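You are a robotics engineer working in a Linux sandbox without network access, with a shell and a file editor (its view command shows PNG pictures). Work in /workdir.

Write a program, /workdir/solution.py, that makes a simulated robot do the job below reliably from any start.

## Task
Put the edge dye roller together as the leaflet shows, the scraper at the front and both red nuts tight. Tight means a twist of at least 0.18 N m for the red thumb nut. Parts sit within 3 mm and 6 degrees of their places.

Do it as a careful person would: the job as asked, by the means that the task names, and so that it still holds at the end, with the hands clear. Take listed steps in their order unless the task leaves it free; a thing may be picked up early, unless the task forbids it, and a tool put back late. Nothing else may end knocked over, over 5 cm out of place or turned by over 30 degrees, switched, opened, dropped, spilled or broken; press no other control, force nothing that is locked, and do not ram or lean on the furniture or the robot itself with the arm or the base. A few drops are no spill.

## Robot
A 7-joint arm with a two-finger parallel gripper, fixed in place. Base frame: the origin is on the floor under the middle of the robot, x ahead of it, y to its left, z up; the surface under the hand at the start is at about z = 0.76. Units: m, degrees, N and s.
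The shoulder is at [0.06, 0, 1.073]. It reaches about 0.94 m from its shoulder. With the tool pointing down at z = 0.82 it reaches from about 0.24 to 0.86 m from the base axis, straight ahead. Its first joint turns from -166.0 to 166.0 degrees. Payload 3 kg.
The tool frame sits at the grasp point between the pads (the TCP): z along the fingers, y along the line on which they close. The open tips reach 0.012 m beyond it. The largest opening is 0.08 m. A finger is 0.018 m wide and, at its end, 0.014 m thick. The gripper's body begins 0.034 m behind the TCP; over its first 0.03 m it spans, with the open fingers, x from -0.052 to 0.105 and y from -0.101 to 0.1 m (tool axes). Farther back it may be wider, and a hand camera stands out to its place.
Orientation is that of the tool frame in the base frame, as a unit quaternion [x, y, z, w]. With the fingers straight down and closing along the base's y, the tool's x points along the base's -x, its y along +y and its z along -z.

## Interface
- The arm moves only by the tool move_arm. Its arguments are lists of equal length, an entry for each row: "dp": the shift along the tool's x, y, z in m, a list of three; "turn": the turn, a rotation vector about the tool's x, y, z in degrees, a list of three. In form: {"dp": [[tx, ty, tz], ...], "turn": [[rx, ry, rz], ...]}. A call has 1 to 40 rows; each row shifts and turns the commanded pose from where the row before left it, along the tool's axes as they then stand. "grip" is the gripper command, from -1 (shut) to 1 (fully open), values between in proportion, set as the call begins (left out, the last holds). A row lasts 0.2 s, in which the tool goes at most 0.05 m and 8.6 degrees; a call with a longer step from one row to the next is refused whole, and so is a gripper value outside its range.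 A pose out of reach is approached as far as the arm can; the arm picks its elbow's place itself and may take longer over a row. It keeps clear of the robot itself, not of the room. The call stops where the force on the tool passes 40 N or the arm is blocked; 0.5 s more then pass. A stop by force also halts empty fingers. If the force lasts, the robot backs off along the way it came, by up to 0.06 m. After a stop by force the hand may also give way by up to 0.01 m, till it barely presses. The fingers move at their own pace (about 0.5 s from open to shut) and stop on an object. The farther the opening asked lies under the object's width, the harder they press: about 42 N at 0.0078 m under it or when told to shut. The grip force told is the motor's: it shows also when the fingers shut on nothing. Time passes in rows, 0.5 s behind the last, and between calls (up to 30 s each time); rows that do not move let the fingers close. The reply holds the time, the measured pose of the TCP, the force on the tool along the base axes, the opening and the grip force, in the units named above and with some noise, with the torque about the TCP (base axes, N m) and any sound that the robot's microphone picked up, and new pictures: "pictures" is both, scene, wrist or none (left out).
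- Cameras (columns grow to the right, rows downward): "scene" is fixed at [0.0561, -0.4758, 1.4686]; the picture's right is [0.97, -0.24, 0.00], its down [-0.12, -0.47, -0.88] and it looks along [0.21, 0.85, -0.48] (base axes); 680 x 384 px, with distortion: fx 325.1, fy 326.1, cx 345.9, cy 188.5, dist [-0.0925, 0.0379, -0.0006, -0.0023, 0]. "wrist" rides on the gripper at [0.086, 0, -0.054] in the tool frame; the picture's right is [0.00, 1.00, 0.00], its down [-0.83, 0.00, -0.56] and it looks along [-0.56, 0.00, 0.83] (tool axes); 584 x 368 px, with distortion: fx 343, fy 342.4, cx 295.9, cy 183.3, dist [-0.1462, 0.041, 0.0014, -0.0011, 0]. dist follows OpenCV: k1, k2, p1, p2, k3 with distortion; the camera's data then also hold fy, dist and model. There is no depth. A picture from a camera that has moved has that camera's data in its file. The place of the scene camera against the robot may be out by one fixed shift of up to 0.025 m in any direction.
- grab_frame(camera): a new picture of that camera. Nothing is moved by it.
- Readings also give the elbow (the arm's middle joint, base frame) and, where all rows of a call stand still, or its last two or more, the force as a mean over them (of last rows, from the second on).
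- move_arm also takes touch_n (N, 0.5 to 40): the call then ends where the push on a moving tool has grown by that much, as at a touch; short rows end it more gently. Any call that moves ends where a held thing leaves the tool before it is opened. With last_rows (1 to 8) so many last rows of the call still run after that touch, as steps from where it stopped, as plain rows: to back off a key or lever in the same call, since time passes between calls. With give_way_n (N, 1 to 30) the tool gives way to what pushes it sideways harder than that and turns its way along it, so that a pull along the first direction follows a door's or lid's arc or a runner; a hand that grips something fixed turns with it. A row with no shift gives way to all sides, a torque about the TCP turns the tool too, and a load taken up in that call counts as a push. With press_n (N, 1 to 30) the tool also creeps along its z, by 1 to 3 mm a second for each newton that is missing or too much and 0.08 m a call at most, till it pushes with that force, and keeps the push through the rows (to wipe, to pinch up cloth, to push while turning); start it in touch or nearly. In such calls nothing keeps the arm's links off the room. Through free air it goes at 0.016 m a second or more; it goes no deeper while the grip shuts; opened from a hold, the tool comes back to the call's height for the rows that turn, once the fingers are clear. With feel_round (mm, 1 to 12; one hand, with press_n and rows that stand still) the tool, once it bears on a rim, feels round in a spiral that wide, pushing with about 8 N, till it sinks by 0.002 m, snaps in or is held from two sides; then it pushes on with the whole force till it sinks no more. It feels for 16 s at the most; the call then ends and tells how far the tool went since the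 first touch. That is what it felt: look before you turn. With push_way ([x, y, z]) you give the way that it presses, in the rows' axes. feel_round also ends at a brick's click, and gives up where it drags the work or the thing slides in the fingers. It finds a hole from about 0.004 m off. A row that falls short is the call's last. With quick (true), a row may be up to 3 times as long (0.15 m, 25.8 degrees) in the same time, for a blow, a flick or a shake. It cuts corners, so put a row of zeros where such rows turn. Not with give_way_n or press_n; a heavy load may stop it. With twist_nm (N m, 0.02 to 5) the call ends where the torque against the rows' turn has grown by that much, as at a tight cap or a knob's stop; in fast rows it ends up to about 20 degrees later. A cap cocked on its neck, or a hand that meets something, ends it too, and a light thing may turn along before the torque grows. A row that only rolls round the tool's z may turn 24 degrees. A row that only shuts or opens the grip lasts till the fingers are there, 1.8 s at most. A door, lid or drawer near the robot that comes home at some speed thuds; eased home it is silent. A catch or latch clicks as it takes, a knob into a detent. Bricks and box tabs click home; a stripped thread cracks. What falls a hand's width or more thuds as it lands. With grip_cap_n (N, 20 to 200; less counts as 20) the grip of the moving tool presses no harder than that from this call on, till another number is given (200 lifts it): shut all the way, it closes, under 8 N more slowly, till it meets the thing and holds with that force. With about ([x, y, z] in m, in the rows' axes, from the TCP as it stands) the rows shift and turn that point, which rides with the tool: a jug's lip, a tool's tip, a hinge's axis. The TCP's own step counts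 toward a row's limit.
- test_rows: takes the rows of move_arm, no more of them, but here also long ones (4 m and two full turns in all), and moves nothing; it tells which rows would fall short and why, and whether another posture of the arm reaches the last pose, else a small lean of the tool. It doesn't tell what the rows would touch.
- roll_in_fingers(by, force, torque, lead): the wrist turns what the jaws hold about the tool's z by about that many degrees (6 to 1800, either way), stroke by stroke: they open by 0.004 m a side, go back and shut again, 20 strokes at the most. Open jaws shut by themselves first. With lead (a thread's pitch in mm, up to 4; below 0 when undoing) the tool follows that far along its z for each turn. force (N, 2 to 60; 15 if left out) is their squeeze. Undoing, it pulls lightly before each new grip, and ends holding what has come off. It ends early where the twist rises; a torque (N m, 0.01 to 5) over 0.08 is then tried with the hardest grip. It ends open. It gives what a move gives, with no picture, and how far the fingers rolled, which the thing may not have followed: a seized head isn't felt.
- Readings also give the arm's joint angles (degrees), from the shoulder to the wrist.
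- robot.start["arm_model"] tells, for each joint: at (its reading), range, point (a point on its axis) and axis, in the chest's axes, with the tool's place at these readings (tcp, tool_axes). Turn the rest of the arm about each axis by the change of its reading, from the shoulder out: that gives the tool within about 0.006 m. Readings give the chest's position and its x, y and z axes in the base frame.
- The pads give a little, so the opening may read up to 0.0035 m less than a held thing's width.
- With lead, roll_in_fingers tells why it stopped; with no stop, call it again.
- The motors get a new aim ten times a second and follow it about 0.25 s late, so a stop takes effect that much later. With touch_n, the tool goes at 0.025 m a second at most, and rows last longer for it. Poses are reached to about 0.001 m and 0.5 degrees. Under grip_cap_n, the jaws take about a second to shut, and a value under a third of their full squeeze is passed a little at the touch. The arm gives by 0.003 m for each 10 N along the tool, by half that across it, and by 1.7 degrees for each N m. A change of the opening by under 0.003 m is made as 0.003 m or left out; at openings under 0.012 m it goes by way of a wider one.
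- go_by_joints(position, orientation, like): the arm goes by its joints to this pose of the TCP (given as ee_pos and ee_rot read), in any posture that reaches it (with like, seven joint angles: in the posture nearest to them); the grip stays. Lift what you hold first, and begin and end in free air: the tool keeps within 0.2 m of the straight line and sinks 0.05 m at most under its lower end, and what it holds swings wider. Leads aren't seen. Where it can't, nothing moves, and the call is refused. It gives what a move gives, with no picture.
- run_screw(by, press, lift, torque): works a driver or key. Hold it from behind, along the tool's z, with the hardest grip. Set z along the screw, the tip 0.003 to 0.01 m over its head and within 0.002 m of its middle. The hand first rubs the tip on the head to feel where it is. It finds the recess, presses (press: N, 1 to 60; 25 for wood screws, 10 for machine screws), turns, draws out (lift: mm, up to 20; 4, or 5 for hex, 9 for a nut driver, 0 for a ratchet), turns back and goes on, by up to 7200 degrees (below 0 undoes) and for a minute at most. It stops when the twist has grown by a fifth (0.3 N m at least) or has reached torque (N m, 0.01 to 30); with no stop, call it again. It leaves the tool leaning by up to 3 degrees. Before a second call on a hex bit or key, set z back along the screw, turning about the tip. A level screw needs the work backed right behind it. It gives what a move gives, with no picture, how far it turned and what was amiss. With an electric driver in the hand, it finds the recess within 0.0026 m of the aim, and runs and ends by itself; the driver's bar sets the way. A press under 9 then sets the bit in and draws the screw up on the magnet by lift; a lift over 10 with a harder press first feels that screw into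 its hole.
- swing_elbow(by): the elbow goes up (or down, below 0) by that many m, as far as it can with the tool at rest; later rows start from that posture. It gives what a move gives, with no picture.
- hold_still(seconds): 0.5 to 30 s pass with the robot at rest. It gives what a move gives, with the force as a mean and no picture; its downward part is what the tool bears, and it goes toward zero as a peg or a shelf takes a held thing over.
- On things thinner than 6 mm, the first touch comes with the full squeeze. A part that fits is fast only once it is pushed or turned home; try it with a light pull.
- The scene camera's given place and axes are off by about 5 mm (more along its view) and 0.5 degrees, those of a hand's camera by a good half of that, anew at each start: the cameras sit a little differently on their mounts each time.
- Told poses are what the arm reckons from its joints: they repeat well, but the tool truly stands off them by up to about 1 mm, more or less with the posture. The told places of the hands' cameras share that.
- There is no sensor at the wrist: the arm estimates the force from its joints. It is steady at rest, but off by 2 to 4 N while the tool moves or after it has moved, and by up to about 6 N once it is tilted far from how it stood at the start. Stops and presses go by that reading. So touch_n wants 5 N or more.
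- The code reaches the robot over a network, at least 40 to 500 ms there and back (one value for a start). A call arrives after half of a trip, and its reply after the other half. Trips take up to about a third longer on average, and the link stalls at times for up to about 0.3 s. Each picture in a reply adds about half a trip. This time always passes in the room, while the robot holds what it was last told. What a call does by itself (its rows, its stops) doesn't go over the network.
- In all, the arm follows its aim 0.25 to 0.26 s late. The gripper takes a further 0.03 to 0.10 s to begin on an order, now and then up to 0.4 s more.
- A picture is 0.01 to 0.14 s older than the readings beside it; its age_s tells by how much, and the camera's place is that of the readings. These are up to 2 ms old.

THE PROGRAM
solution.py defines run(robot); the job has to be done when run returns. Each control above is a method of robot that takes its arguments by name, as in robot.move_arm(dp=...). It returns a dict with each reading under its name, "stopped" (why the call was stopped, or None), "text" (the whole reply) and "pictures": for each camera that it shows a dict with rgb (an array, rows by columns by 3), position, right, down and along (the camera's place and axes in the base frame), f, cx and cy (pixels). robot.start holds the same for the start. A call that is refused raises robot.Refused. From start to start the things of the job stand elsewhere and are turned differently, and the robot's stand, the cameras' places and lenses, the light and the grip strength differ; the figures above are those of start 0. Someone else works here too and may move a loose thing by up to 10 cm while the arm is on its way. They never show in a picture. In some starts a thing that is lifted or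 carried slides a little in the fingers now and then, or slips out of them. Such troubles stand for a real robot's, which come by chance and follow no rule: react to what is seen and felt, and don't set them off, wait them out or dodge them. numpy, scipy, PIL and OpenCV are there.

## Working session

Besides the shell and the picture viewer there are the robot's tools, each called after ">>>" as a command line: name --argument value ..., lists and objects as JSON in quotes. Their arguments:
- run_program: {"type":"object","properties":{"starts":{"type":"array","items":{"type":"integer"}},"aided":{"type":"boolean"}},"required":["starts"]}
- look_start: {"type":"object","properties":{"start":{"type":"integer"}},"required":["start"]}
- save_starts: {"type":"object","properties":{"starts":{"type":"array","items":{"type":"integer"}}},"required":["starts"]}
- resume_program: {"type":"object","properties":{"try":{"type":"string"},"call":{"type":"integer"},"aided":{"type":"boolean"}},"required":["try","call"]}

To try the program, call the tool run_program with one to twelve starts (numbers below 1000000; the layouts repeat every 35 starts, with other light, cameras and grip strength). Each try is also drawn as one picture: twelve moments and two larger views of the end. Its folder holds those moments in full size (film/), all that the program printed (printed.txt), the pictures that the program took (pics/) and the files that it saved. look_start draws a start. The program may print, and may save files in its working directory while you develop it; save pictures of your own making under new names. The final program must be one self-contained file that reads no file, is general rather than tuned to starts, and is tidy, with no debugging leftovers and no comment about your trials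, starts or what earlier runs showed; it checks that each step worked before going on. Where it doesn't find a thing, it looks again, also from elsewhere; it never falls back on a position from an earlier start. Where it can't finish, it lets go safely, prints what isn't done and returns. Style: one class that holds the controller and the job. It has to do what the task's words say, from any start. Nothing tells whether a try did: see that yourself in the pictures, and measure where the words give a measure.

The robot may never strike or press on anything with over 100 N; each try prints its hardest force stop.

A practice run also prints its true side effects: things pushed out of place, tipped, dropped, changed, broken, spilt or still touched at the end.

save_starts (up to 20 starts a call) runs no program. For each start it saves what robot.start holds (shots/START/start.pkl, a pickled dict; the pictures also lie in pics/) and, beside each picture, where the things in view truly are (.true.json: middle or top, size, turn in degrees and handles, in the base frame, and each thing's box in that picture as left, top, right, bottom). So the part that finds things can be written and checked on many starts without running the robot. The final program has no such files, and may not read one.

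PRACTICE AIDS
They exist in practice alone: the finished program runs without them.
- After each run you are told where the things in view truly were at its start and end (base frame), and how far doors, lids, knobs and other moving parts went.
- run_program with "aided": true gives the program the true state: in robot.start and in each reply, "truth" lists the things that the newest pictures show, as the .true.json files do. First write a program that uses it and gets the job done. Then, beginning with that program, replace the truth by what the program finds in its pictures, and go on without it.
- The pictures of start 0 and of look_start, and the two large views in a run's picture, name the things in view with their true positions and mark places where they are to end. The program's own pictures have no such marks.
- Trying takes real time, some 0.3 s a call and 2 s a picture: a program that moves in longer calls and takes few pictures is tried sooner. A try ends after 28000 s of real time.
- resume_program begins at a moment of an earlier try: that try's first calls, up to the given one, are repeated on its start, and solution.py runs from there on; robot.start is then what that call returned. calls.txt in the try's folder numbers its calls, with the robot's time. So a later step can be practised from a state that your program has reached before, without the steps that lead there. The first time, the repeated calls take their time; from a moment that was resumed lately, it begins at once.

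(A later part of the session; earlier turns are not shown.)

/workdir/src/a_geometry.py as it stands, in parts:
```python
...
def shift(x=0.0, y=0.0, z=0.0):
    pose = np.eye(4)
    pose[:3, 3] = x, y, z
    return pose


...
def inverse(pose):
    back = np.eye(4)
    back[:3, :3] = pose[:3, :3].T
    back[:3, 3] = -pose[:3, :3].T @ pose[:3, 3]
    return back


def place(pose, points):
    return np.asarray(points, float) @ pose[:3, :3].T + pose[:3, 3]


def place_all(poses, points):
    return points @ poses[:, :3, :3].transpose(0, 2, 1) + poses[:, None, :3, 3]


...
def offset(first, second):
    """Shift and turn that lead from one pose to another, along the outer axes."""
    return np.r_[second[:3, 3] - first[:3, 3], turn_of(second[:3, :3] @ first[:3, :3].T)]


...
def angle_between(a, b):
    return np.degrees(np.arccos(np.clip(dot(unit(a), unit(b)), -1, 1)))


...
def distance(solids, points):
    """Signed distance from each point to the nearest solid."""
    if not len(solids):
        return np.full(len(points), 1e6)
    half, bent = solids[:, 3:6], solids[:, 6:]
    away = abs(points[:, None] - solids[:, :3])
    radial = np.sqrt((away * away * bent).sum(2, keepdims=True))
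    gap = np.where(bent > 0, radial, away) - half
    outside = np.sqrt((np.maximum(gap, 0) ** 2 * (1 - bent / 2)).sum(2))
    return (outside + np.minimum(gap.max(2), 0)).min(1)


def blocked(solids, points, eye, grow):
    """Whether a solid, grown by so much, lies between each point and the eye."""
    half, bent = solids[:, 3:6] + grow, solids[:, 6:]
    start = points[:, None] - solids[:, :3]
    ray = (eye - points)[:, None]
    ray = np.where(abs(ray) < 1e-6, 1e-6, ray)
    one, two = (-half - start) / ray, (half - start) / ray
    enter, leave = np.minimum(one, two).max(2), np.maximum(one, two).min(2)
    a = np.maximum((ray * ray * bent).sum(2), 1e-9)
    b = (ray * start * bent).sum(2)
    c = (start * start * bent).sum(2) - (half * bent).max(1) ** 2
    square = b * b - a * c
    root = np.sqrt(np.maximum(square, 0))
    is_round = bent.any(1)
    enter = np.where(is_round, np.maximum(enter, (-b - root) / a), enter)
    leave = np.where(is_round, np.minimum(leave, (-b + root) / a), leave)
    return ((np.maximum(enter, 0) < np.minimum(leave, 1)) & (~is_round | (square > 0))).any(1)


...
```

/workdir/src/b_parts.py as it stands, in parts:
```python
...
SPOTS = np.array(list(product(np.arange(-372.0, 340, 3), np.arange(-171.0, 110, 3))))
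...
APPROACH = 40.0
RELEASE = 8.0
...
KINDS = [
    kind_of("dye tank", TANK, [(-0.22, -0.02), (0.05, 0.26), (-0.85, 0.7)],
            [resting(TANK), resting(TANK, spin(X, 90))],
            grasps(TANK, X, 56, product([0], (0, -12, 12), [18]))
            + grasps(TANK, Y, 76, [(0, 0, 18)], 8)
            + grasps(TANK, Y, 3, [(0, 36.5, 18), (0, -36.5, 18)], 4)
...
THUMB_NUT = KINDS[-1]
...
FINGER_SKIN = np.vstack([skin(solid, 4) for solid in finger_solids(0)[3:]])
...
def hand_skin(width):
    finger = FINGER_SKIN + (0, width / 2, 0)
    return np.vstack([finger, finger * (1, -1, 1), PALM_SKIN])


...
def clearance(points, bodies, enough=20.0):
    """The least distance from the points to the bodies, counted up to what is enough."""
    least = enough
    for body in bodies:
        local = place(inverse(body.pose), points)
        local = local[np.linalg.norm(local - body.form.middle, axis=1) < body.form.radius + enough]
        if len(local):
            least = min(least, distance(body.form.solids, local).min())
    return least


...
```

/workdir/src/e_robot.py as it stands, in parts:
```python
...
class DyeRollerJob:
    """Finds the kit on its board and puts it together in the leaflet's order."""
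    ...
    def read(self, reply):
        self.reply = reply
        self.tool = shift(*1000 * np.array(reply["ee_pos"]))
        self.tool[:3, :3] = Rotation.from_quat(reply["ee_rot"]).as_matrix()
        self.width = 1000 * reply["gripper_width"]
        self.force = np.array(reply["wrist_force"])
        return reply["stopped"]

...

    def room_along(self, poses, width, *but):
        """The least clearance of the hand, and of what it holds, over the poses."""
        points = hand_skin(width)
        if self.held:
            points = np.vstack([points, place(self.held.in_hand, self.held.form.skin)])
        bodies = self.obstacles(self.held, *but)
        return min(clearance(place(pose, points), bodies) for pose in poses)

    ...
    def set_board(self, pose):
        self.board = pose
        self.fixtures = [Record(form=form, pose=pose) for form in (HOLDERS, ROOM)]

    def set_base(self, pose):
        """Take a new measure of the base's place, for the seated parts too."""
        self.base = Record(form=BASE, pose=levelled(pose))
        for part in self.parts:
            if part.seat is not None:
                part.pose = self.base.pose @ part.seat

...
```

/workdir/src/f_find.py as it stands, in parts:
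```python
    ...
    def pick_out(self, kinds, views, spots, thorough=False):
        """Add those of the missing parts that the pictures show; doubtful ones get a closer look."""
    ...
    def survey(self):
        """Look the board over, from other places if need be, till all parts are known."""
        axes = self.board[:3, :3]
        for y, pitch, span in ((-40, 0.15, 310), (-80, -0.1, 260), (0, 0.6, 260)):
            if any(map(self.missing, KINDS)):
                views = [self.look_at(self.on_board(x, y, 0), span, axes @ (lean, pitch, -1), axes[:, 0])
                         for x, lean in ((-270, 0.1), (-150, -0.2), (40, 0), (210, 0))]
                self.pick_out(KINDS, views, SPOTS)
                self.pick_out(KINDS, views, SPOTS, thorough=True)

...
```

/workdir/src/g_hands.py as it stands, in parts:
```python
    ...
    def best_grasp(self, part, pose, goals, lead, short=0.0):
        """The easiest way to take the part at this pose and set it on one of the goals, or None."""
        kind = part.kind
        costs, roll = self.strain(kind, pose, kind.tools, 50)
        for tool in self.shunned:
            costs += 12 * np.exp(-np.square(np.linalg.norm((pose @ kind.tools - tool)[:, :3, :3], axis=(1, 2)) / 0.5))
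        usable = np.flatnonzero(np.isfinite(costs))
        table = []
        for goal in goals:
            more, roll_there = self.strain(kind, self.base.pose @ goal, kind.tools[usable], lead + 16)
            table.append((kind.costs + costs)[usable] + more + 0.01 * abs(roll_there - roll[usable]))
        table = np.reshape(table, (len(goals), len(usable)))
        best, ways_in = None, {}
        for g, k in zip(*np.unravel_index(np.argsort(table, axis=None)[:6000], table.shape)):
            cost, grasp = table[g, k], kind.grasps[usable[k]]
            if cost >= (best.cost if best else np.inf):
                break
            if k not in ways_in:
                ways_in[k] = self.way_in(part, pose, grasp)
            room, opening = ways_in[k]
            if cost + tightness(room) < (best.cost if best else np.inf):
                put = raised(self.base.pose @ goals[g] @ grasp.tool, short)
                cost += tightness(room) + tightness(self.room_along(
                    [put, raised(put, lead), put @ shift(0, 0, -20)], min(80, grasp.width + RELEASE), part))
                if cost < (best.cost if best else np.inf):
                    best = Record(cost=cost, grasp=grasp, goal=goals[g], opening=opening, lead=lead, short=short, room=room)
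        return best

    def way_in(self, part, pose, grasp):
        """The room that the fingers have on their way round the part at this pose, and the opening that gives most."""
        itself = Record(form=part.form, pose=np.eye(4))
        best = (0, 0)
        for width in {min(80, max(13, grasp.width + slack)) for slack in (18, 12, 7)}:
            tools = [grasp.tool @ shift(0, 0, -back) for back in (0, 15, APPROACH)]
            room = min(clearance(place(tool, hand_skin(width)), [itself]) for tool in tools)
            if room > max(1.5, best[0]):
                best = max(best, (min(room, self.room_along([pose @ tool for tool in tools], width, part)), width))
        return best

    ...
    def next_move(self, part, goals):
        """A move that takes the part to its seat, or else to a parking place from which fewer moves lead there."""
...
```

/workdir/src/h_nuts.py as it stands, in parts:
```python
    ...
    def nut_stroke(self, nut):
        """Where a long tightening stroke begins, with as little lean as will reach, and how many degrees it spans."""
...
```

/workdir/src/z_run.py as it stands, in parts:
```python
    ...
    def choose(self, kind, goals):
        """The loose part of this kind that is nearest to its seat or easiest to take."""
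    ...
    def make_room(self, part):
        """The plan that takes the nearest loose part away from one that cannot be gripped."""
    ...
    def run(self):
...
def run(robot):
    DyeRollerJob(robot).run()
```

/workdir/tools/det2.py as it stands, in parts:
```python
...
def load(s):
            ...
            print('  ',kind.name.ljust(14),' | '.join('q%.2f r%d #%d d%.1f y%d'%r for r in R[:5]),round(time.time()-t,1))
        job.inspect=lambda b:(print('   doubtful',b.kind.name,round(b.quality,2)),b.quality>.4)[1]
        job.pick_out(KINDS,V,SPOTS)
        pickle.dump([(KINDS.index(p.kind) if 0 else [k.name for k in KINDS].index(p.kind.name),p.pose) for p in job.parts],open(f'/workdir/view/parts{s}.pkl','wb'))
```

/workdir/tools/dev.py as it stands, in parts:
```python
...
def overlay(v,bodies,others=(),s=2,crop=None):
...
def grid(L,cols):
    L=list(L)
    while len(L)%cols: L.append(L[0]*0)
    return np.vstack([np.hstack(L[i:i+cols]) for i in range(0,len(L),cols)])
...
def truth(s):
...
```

```bash
cd /workdir/tools && cat > det3.py <<'E'
from det2 import *
for s in map(int,sys.argv[1:]):
    job,V=load(s); V=V[-4:]; t=time.time()
    job.inspect=lambda b:(print('   doubtful',b.kind.name,round(b.quality,2)),b.quality>.38)[1]
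    job.pick_out(KINDS,V,SPOTS)
    print(s,[(p.kind.name[:4],round(float(p.quality),2)) for p in job.parts],round(time.time()-t))
    pickle.dump([([k.name for k in KINDS].index(p.kind.name),p.pose) for p in job.parts],open(f'/workdir/view/parts{s}.pkl','wb'))
E
export OMP_NUM_THREADS=1 OPENBLAS_NUM_THREADS=1; (python det3.py $(seq 0 2 34) > /tmp/a.txt 2>&1 &) ; time python det3.py $(seq 1 2 33) > /tmp/b.txt 2>&1; sleep 25; cat /tmp/a.txt /tmp/b.txt
```

```text
1 [('dye ', 0.72), ('scra', 0.65), ('bear', 0.76), ('bear', 0.74), ('roll', 0.61), ('fenc', 0.75), ('thum', 0.71), ('thum', 0.7)] 20
   doubtful bearing block 0.39
3 [('dye ', 0.64), ('scra', 0.56), ('bear', 0.71), ('roll', 0.55), ('fenc', 0.69), ('thum', 0.68), ('thum', 0.67), ('bear', 0.39)] 23
5 [('dye ', 0.63), ('scra', 0.59), ('bear', 0.71), ('bear', 0.61), ('roll', 0.56), ('fenc', 0.72), ('thum', 0.7), ('thum', 0.69)] 18
7 [('dye ', 0.67), ('scra', 0.61), ('bear', 0.64), ('bear', 0.62), ('roll', 0.59), ('fenc', 0.69), ('thum', 0.69), ('thum', 0.68)] 17
9 [('dye ', 0.65), ('scra', 0.63), ('bear', 0.67), ('bear', 0.65), ('roll', 0.55), ('fenc', 0.72), ('thum', 0.69), ('thum', 0.65)] 13
   doubtful roller 0.46
11 [('dye ', 0.63), ('scra', 0.61), ('bear', 0.72), ('bear', 0.69), ('fenc', 0.71), ('thum', 0.7), ('thum', 0.69), ('roll', 0.46)] 16
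   doubtful roller 0.43
13 [('dye ', 0.65), ('scra', 0.61), ('bear', 0.7), ('bear', 0.65), ('fenc', 0.68), ('thum', 0.7), ('thum', 0.68), ('roll', 0.43)] 16
15 [('dye ', 0.7), ('scra', 0.68), ('bear', 0.71), ('bear', 0.66), ('roll', 0.61), ('fenc', 0.73), ('thum', 0.71), ('thum', 0.71)] 17
17 [('dye ', 0.64), ('scra', 0.56), ('bear', 0.69), ('bear', 0.61), ('roll', 0.56), ('fenc', 0.66), ('thum', 0.7), ('thum', 0.7)] 16
   doubtful roller 0.51
19 [('dye ', 0.65), ('scra', 0.63), ('bear', 0.68), ('bear', 0.61), ('fenc', 0.7), ('thum', 0.71), ('thum', 0.69), ('roll', 0.51)] 16
21 [('dye ', 0.61), ('scra', 0.63), ('bear', 0.64), ('bear', 0.61), ('roll', 0.57), ('fenc', 0.71), ('thum', 0.67), ('thum', 0.67)] 17
23 [('dye ', 0.61), ('scra', 0.59), ('bear', 0.71), ('bear', 0.63), ('roll', 0.59), ('fenc', 0.72), ('thum', 0.7), ('thum', 0.69)] 17
25 [('dye ', 0.66), ('scra', 0.64), ('bear', 0.71), ('bear', 0.69), ('roll', 0.57), ('fenc', 0.7), ('thum', 0.69), ('thum', 0.68)] 17
27 [('dye ', 0.65), ('scra', 0.6), ('bear', 0.7), ('bear', 0.63), ('roll', 0.59), ('fenc', 0.72), ('thum', 0.7), ('thum', 0.7)] 16
29 [('dye ', 0.69), ('scra', 0.67), ('bear', 0.74), ('bear', 0.7), ('roll', 0.6), ('fenc', 0.74), ('thum', 0.72), ('thum', 0.72)] 16
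31 [('dye ', 0.69), ('scra', 0.63), ('bear', 0.68), ('bear', 0.67), ('roll', 0.59), ('fenc', 0.73), ('thum', 0.71), ('thum', 0.71)] 16
   doubtful scraper 0.55
33 [('dye ', 0.67), ('bear', 0.7), ('bear', 0.7), ('roll', 0.59), ('fenc', 0.7), ('thum', 0.71), ('thum', 0.7), ('scra', 0.55)] 15
real	4m56.942s
user	4m53.611s
sys	0m1.476s
```

```bash
cd /workdir/tools && sleep 20; cat /tmp/a.txt; cat > plan.py <<'E'
from det2 import *
def setup(s):
    d=[x for x in glob.glob(f'/workdir/runs/0*_start{s}') if x.split('/')[-1][:3] in ('009','010','011')][0]
    cal=pickle.load(open(d+'/cal.pkl','rb'))
    job=DyeRollerJob(Record(start=pickle.load(open(f'/workdir/shots/{s}/start.pkl','rb'))))
    job.mount=cal['mount']; job.set_base(cal['base']); job.set_board(job.base.pose)
    job.parts=[Record(kind=KINDS[k],form=KINDS[k].form,pose=p,seat=None,quality=1) for k,p in pickle.load(open(f'/workdir/view/parts{s}.pkl','rb'))]
    job.survey=lambda:None
    job.inspect=lambda p:True
    return job
def describe(job,part,plan):
    t=part.pose@plan.grasp.tool; u=job.base.pose@plan.goal@plan.grasp.tool
    return '%s w%d c%.0f r%.1f o%d lean%d/%d at%s'%('' if plan.final else 'PARK',plan.grasp.width,plan.cost,plan.room,plan.opening,angle_between(t[:3,2],-Z),angle_between(u[:3,2],-Z),np.round(plan.grasp.tool[:3,3]).astype(int).tolist())
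if __name__=='__main__':
  for s in map(int,sys.argv[1:]):
    job=setup(s); out=[]; t0=time.time()
    for kind in KINDS:
        for seat in kind.seats:
            goals=[seat@tw for tw in kind.twins]
            for _ in range(5):
                t=time.time()
                try:
                    part=job.choose(kind,goals)
                    plan=job.next_move(part,goals)
                    if plan is None: out.append('NOGRASP'); part,plan=job.make_room(part)
                except Mishap as m:
                    out.append('FAIL '+str(m)); break
                out.append(part.kind.name[:4]+describe(job,part,plan)+' %.0fs'%(time.time()-t))
                part.pose=job.base.pose@plan.goal
                if plan.final: part.seat=plan.goal; break
            if kind is THUMB_NUT:
                try: h,sp=job.nut_stroke(part); out.append('stroke %d %d'%(angle_between(h[:3,2],-Z),sp))
                except Mishap as m: out.append('FAIL '+str(m))
    print(s,' | '.join(out),flush=True)
E
export OMP_NUM_THREADS=1 OPENBLAS_NUM_THREADS=1; (python plan.py 0 2 3 4 > /tmp/a.txt 2>&1 &) ; time python plan.py 5 7 10 17 > /tmp/b.txt 2>&1; sleep 10; cat /tmp/a.txt /tmp/b.txt
```

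```text
0 [('dye ', 0.66), ('scra', 0.71), ('bear', 0.7), ('bear', 0.6), ('roll', 0.59), ('fenc', 0.72), ('thum', 0.71), ('thum', 0.71)] 17
2 [('dye ', 0.74), ('scra', 0.68), ('bear', 0.76), ('bear', 0.72), ('roll', 0.6), ('fenc', 0.74), ('thum', 0.72), ('thum', 0.71)] 17
4 [('dye ', 0.71), ('scra', 0.67), ('bear', 0.67), ('bear', 0.62), ('roll', 0.6), ('fenc', 0.75), ('thum', 0.71), ('thum', 0.7)] 19
6 [('dye ', 0.69), ('scra', 0.68), ('bear', 0.72), ('bear', 0.68), ('roll', 0.59), ('fenc', 0.71), ('thum', 0.71), ('thum', 0.7)] 18
8 [('dye ', 0.68), ('scra', 0.64), ('bear', 0.73), ('bear', 0.68), ('roll', 0.59), ('fenc', 0.67), ('thum', 0.7), ('thum', 0.7)] 16
10 [('dye ', 0.72), ('scra', 0.63), ('bear', 0.73), ('bear', 0.73), ('roll', 0.55), ('fenc', 0.72), ('thum', 0.72), ('thum', 0.71)] 16
12 [('dye ', 0.65), ('scra', 0.64), ('bear', 0.64), ('bear', 0.62), ('roll', 0.57), ('fenc', 0.68), ('thum', 0.69), ('thum', 0.68)] 19
   doubtful bearing block 0.32
14 [('dye ', 0.7), ('scra', 0.66), ('bear', 0.68), ('roll', 0.62), ('fenc', 0.72), ('thum', 0.71), ('thum', 0.71)] 22
16 [('dye ', 0.69), ('scra', 0.64), ('bear', 0.75), ('bear', 0.73), ('roll', 0.58), ('fenc', 0.73), ('thum', 0.7), ('thum', 0.7)] 14
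18 [('dye ', 0.66), ('scra', 0.7), ('bear', 0.76), ('bear', 0.7), ('roll', 0.58), ('fenc', 0.75), ('thum', 0.72), ('thum', 0.72)] 17
20 [('dye ', 0.68), ('scra', 0.67), ('bear', 0.74), ('bear', 0.73), ('roll', 0.61), ('fenc', 0.73), ('thum', 0.72), ('thum', 0.71)] 18
   doubtful roller 0.54
22 [('dye ', 0.67), ('scra', 0.65), ('bear', 0.72), ('bear', 0.68), ('fenc', 0.72), ('thum', 0.71), ('thum', 0.71), ('roll', 0.54)] 16
24 [('dye ', 0.65), ('scra', 0.59), ('bear', 0.7), ('bear', 0.66), ('roll', 0.59), ('fenc', 0.7), ('thum', 0.7), ('thum', 0.7)] 18
26 [('dye ', 0.68), ('scra', 0.7), ('bear', 0.74), ('bear', 0.73), ('roll', 0.61), ('fenc', 0.73), ('thum', 0.72), ('thum', 0.69)] 20
28 [('dye ', 0.68), ('scra', 0.63), ('bear', 0.73), ('bear', 0.7), ('roll', 0.6), ('fenc', 0.72), ('thum', 0.72), ('thum', 0.71)] 15
30 [('dye ', 0.67), ('scra', 0.65), ('bear', 0.75), ('bear', 0.71), ('roll', 0.61), ('fenc', 0.73), ('thum', 0.71), ('thum', 0.7)] 17
   doubtful roller 0.51
32 [('dye ', 0.64), ('scra', 0.6), ('bear', 0.69), ('bear', 0.63), ('fenc', 0.71), ('thum', 0.68), ('thum', 0.68), ('roll', 0.51)] 18
   doubtful roller 0.45
34 [('dye ', 0.63), ('scra', 0.6), ('bear', 0.67), ('bear', 0.67), ('fenc', 0.66), ('thum', 0.69), ('thum', 0.68), ('roll', 0.45)] 18
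0 dye  w56 c11 r9.0 o74 lean12/11 at[0, -2, 30] 12s | scra w48 c13 r8.8 o66 lean6/5 at[0, -1, 36] 33s | bear w60 c9 r9.1 o78 lean6/5 at[2, 0, 34] 37s | bear w60 c9 r9.1 o78 lean5/5 at[2, 0, 34] 12s | roll w16 c14 r3.2 o34 lean0/0 at[0, 0, 20] 2s | fenc w60 c14 r4.7 o72 lean0/0 at[14, 0, 15] 3s | thum w27 c9 r7.7 o45 lean0/0 at[0, 0, 18] 14s | stroke 0 180 | thum w27 c10 r6.3 o45 lean11/12 at[0, 0, 19] 7s | stroke 0 180
2 dye  w3 c21 r9.0 o21 lean20/11 at[26, -2, 30] 16s | scra w48 c16 r3.9 o60 lean4/5 at[0, 2, 34] 25s | bear w60 c8 r9.1 o78 lean5/5 at[-2, 0, 34] 27s | bear w60 c8 r9.1 o78 lean6/5 at[-2, 0, 34] 10s | roll w16 c14 r3.2 o34 lean0/0 at[0, 0, 20] 2s | fenc w60 c14 r5.4 o72 lean0/0 at[14, 0, 15] 2s | thum w27 c9 r8.3 o45 lean5/6 at[0, 0, 19] 10s | stroke 0 180 | thum w27 c10 r7.2 o45 lean11/12 at[0, 0, 19] 6s | stroke 0 180
5 dye  w56 c15 r3.3 o74 lean18/17 at[0, -3, 28] 20s | scra w48 c13 r9.0 o66 lean2/5 at[0, 1, 36] 31s | bear w60 c8 r9.1 o78 lean5/5 at[-2, 0, 34] 29s | bear w60 c9 r9.1 o78 lean6/5 at[2, 0, 34] 11s | roll w16 c14 r3.2 o34 lean0/0 at[0, 0, 20] 1s | fencPARK w11 c32 r3.3 o18 lean30/29 at[18, -21, 22] 76s | fenc w60 c16 r4.1 o78 lean11/11 at[15, 0, 15] 2s | thum w27 c9 r7.7 o45 lean0/0 at[0, 0, 18] 5s | stroke 0 180 | thum w27 c30 r9.0 o45 lean42/42 at[-5, -3, 25] 0s | stroke 3 54
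7 dye  w56 c13 r9.0 o74 lean11/11 at[0, -2, 30] 10s | scra w48 c13 r9.0 o66 lean5/5 at[0, 1, 36] 34s | bear w60 c9 r9.1 o78 lean12/5 at[0, 0, 34] 23s | bear w60 c10 r9.1 o78 lean16/11 at[4, 0, 34] 5s | roll w16 c14 r3.2 o34 lean0/0 at[0, 0, 20] 2s | fenc w60 c17 r6.0 o78 lean12/11 at[16, 0, 18] 1s | thum w27 c9 r7.8 o45 lean0/0 at[0, 0, 18] 6s | stroke 0 180 | thum w27 c26 r3.2 o45 lean36/36 at[-3, -1, 24] 1s | stroke 0 180
10 dye  w56 c13 r9.0 o74 lean18/17 at[0, -3, 28] 13s | scra w48 c13 r9.0 o66 lean6/5 at[0, 1, 36] 44s | bear w60 c8 r9.1 o78 lean5/5 at[-2, 0, 34] 36s | bear w60 c10 r6.2 o78 lean5/5 at[-2, 0, 36] 27s | roll w16 c15 r3.2 o34 lean0/0 at[0, 0, 20] 3s | fenc w60 c14 r5.0 o72 lean0/0 at[14, 0, 15] 3s | thum w27 c8 r6.4 o45 lean0/0 at[0, 0, 16] 10s | stroke 0 180 | thum w27 c10 r8.0 o45 lean12/12 at[0, 0, 19] 5s | stroke 0 180
17 dye  w3 c18 r8.5 o21 lean0/0 at[0, -36, 24] 29s | scra w48 c13 r9.0 o66 lean2/5 at[0, -1, 36] 41s | bear w60 c8 r9.1 o78 lean6/5 at[-2, 0, 34] 35s | bear w60 c9 r7.3 o78 lean5/5 at[-2, 0, 36] 18s | roll w16 c14 r3.2 o34 lean0/0 at[0, 0, 20] 3s | fenc w60 c17 r6.1 o78 lean18/11 at[16, 0, 18] 2s | thum w27 c8 r6.6 o45 lean1/0 at[0, 0, 16] 6s | stroke 0 180 | thum w27 c9 r6.3 o45 lean0/0 at[0, 0, 16] 3s | stroke 0 180
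real	9m3.826s
user	8m58.299s
sys	0m0.982s
```

```bash
cd /workdir/tools && pkill -f plan.py; cat > prof.py <<'E'
from plan import *
import cProfile,pstats
print(len(hand_skin(50)),len(FINGER_SKIN),[(k.name,len(k.grasps),len(k.form.solids),len(k.form.skin)) for k in KINDS])
job=setup(0); kind=KINDS[1]; part=job.parts[1]
goals=[kind.seats[0]@t for t in kind.twins]
cProfile.run('job.next_move(part,goals)','/tmp/p'); pstats.Stats('/tmp/p').sort_stats('cumtime').print_stats(12)
E
export OMP_NUM_THREADS=1 OPENBLAS_NUM_THREADS=1; python prof.py | tail -25; python - <<'E'
import sys; sys.path.insert(0,'/workdir/tools')
from det2 import *
job,V=load(14); tb,T=truth(14)
for t in T: print(t.name,t.tilt,offset(np.eye(4),inverse(tb)@t.pose))
cv2.imwrite('/workdir/view/a.png',grid([overlay(v,[],s=1) for v in V[-4:]],2))
E
```

```text
2918 414 [('dye tank', 15360, 10, 1856), ('scraper', 16074, 1, 286), ('bearing block', 9576, 3, 634), ('roller', 3720, 3, 662), ('fence plate', 16780, 5, 1046), ('thumb nut', 10764, 2, 453)]
Fri Dec 25 02:19:09 2026    /tmp/p

         470032 function calls (462975 primitive calls) in 7.232 seconds

   Ordered by: cumulative time
   List reduced from 106 to 12 due to restriction <12>

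   ncalls  tottime  percall  cumtime  percall filename:lineno(function)
        1    0.000    0.000    7.232    7.232 {built-in method builtins.exec}
        1    0.000    0.000    7.232    7.232 <string>:1(<module>)
        1    0.000    0.000    7.232    7.232 all:1113(next_move)
        1    0.003    0.003    7.225    7.225 all:1062(best_grasp)
9153/2096    0.005    0.000    7.124    0.003 {built-in method builtins.min}
     2811    0.399    0.000    7.012    0.002 all:353(clearance)
      433    0.002    0.000    6.800    0.016 all:823(room_along)
     1732    0.002    0.000    6.779    0.004 all:829(<genexpr>)
      168    0.012    0.000    6.298    0.037 all:1090(way_in)
     7066    1.893    0.000    5.398    0.001 all:101(distance)
    50431    4.103    0.000    4.103    0.000 {method 'reduce' of 'numpy.ufunc' objects}
     7066    0.003    0.000    1.741    0.000 {method 'max' of 'numpy.ndarray' objects}


tank 0 [ -12.51 -116.87    0.      0.      0.    100.  ]
scraper 0 [-260.  -90.    0.    0.    0.    0.]
block 0 [-177.98 -119.7     0.      0.      0.     88.  ]
block 0 [-127.06   38.69    0.      0.      0.     28.  ]
roller 0 [169.92 -84.34  25.     0.     0.     0.  ]
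plate 0 [188.31  37.28   0.     0.     0.   -10.  ]
nut 0 [259.02 -71.62  -0.5    0.     0.    28.  ]
nut 0 [275.28  15.36  -0.5    0.     0.     0.  ]
```

View /workdir/view/a.png

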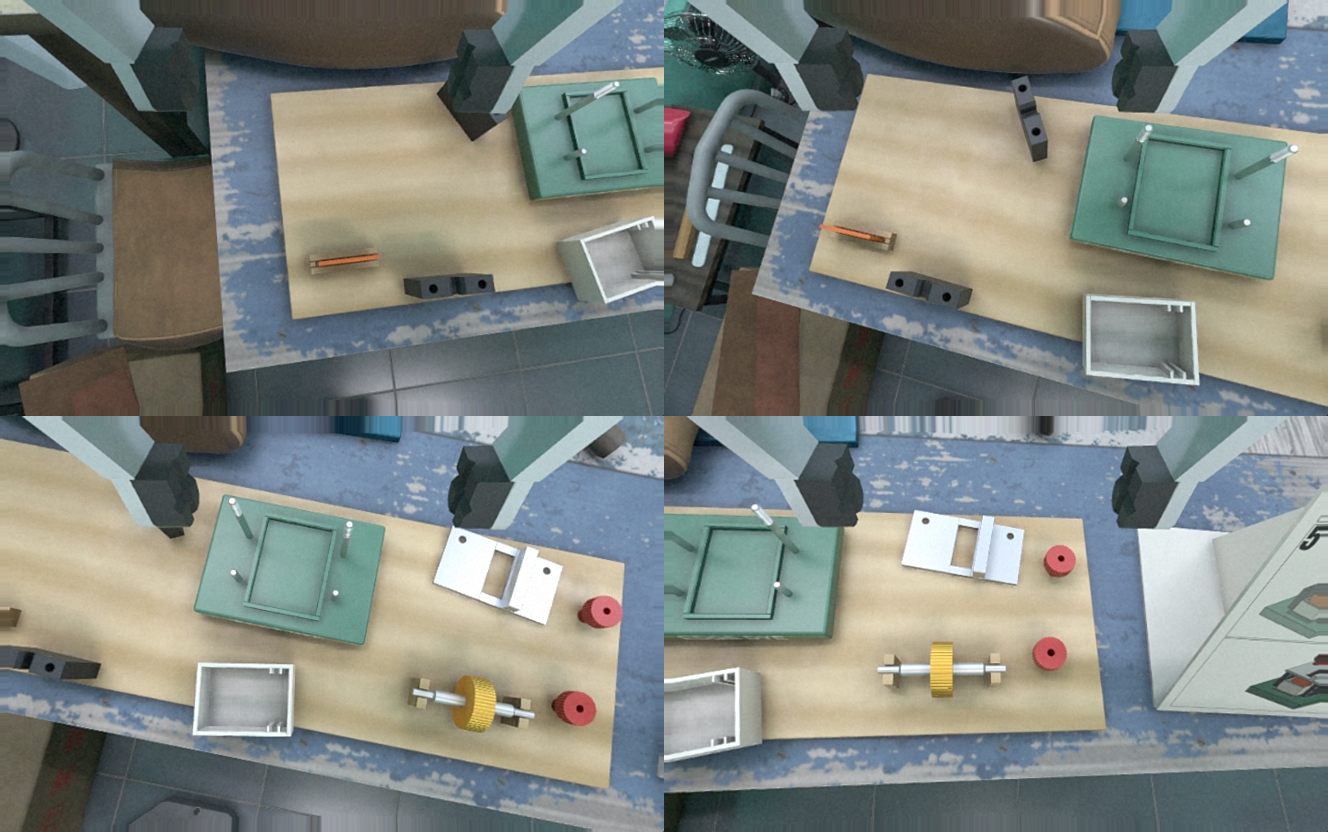

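```bash
cd /workdir && python - <<'E'
import re
def sub(f,a,b):
    s=open(f).read(); assert a in s,(f,a); open(f,'w').write(s.replace(a,b))
sub('src/a_geometry.py','''    half, bent = solids[:, 3:6], solids[:, 6:]
    away = abs(points[:, None] - solids[:, :3])
    radial = np.sqrt((away * away * bent).sum(2, keepdims=True))
    gap = np.where(bent > 0, radial, away) - half
    outside = np.sqrt((np.maximum(gap, 0) ** 2 * (1 - bent / 2)).sum(2))
    return (outside + np.minimum(gap.max(2), 0)).min(1)
''','''    middle, half, bent = solids.T.reshape(3, 3, -1, 1)
    away = abs(points.T.copy()[:, None] - middle)
    gap = np.where(bent > 0, np.sqrt((away * away * bent).sum(0)), away) - half
    outside = np.sqrt((np.maximum(gap, 0) ** 2 * (1 - bent / 2)).sum(0))
    return (outside + np.minimum(gap.max(0), 0)).min(0)
''')
sub('src/a_geometry.py','''    half, bent = solids[:, 3:6] + grow, solids[:, 6:]
    start = points[:, None] - solids[:, :3]
    ray = (eye - points)[:, None]
    ray = np.where(abs(ray) < 1e-6, 1e-6, ray)
    one, two = (-half - start) / ray, (half - start) / ray
    enter, leave = np.minimum(one, two).max(2), np.maximum(one, two).min(2)
    a = np.maximum((ray * ray * bent).sum(2), 1e-9)
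    b = (ray * start * bent).sum(2)
    c = (start * start * bent).sum(2) - (half * bent).max(1) ** 2
    square = b * b - a * c
    root = np.sqrt(np.maximum(square, 0))
    is_round = bent.any(1)
    enter = np.where(is_round, np.maximum(enter, (-b - root) / a), enter)
    leave = np.where(is_round, np.minimum(leave, (-b + root) / a), leave)
    return ((np.maximum(enter, 0) < np.minimum(leave, 1)) & (~is_round | (square > 0))).any(1)
''','''    middle, half, bent = solids.T.reshape(3, 3, -1, 1)
    half, start, ray = half + grow, points.T.copy()[:, None] - middle, (eye - points).T.copy()[:, None]
    ray = np.where(abs(ray) < 1e-6, 1e-6, ray)
    one, two = (-half - start) / ray, (half - start) / ray
    enter, leave = np.minimum(one, two).max(0), np.maximum(one, two).min(0)
    a = np.maximum((ray * ray * bent).sum(0), 1e-9)
    b = (ray * start * bent).sum(0)
    c = (start * start * bent).sum(0) - (half * bent).max(0) ** 2
    square = b * b - a * c
    root = np.sqrt(np.maximum(square, 0))
    is_round = bent.any(0)
    enter = np.where(is_round, np.maximum(enter, (-b - root) / a), enter)
    leave = np.where(is_round, np.minimum(leave, (-b + root) / a), leave)
    return ((np.maximum(enter, 0) < np.minimum(leave, 1)) & (~is_round | (square > 0))).any(0)
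''')
sub('src/b_parts.py','''    least = enough
    for body in bodies:
        local = place(inverse(body.pose), points)
        local = local[np.linalg.norm(local - body.form.middle, axis=1) < body.form.radius + enough]
        if len(local):
            least = min(least, distance(body.form.solids, local).min())
    return least
''','''    least, points = enough, points.T.copy()
    for body in bodies:
        solids, local = body.form.solids, body.pose[:3, :3].T @ (points - body.pose[:3, 3:])
        low, high = solids[:, :3] - solids[:, 3:6] - max(least, 0), solids[:, :3] + solids[:, 3:6] + max(least, 0)
        near = ((low < local.max(1)) & (high > local.min(1))).all(1)
        if near.any():
            inside = ((local > low[near].min(0)[:, None]) & (local < high[near].max(0)[:, None])).all(0)
            least = distance(solids[near], local[:, inside].T).min(initial=least)
    return least
''')
sub('src/f_find.py','((-40, 0.15, 310), (-80, -0.1, 260), (0, 0.6, 260))','((-15, 0.15, 310), (-80, -0.1, 260), (20, 0.6, 260))')
sub('src/e_robot.py','''    def room_along(self, poses, width, *but):''','''    def room_along(self, poses, width, *but, enough=16.0):''')
sub('src/e_robot.py','''        return min(clearance(place(pose, points), bodies) for pose in poses)''','''        for pose in poses:
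            if enough > -2:
                enough = clearance(place(pose, points), bodies, enough)
        return enough''')
sub('src/g_hands.py','''        for width in {min(80, max(13, grasp.width + slack)) for slack in (18, 12, 7)}:
            tools = [grasp.tool @ shift(0, 0, -back) for back in (0, 15, APPROACH)]
            room = min(clearance(place(tool, hand_skin(width)), [itself]) for tool in tools)
            if room > max(1.5, best[0]):
                best = max(best, (min(room, self.room_along([pose @ tool for tool in tools], width, part)), width))
''','''        tools = np.array([grasp.tool @ shift(0, 0, -back) for back in (0, 15, APPROACH)])
        for slack in (18, 12, 7):
            width = min(80, max(13, grasp.width + slack))
            if (width - grasp.width) / 2 > best[0]:
                room = clearance(place_all(tools[:2], hand_skin(width)).reshape(-1, 3), [itself], 8)
                if room > max(1.5, best[0]):
                    best = max(best, (self.room_along(pose @ tools, width, part, enough=room), width))
''')
sub('src/g_hands.py','min(80, grasp.width + RELEASE), part))','min(80, grasp.width + RELEASE), part, enough=8))')
E
cd tools; export OMP_NUM_THREADS=1 OPENBLAS_NUM_THREADS=1; python prof.py | tail -22;  time timeout 300 python plan.py 0 5
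```

```text
Fri Dec 25 02:19:58 2026    /tmp/p

         360788 function calls in 0.651 seconds

   Ordered by: cumulative time
   List reduced from 110 to 12 due to restriction <12>

   ncalls  tottime  percall  cumtime  percall filename:lineno(function)
        1    0.000    0.000    0.651    0.651 {built-in method builtins.exec}
        1    0.000    0.000    0.651    0.651 <string>:1(<module>)
        1    0.000    0.000    0.651    0.651 all:1118(next_move)
        1    0.002    0.002    0.648    0.648 all:1065(best_grasp)
      168    0.004    0.000    0.549    0.003 all:1093(way_in)
      433    0.002    0.000    0.518    0.001 all:823(room_along)
     1699    0.269    0.000    0.507    0.000 all:351(clearance)
    82348    0.133    0.000    0.133    0.000 {method 'reduce' of 'numpy.ufunc' objects}
     3527    0.064    0.000    0.095    0.000 all:101(distance)
        5    0.003    0.001    0.059    0.012 all:1055(strain)
    23963    0.008    0.000    0.051    0.000 {method 'min' of 'numpy.ndarray' objects}
       20    0.010    0.001    0.048    0.002 all:744(posture)


0 dye  w56 c11 r8.0 o74 lean12/11 at[0, -2, 30] 1s | scra w48 c13 r8.0 o66 lean6/5 at[0, -1, 36] 2s | bear w60 c9 r8.0 o78 lean6/5 at[2, 0, 34] 2s | bear w60 c9 r8.0 o78 lean5/5 at[2, 0, 34] 1s | roll w16 c14 r3.2 o34 lean0/0 at[0, 0, 20] 0s | fenc w60 c14 r4.7 o72 lean0/0 at[14, 0, 15] 0s | thum w27 c9 r7.7 o45 lean0/0 at[0, 0, 18] 1s | stroke 0 180 | thum w27 c10 r6.3 o45 lean11/12 at[0, 0, 19] 1s | stroke 0 180
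5 dye  w56 c15 r3.3 o74 lean18/17 at[0, -3, 28] 1s | scra w48 c13 r8.0 o66 lean2/5 at[0, 1, 36] 2s | bear w60 c8 r8.0 o78 lean5/5 at[-2, 0, 34] 2s | bear w60 c9 r8.0 o78 lean6/5 at[2, 0, 34] 1s | roll w16 c14 r3.2 o34 lean0/0 at[0, 0, 20] 0s | fencPARK w11 c32 r3.3 o29 lean30/29 at[18, -21, 22] 5s | fenc w60 c16 r4.1 o78 lean11/11 at[15, 0, 15] 0s | thum w27 c9 r7.7 o45 lean0/0 at[0, 0, 18] 1s | stroke 0 180 | thum w27 c30 r8.0 o45 lean42/42 at[-5, -3, 25] 0s | stroke 3 54
real	0m21.531s
user	0m20.613s
sys	0m0.803s
```

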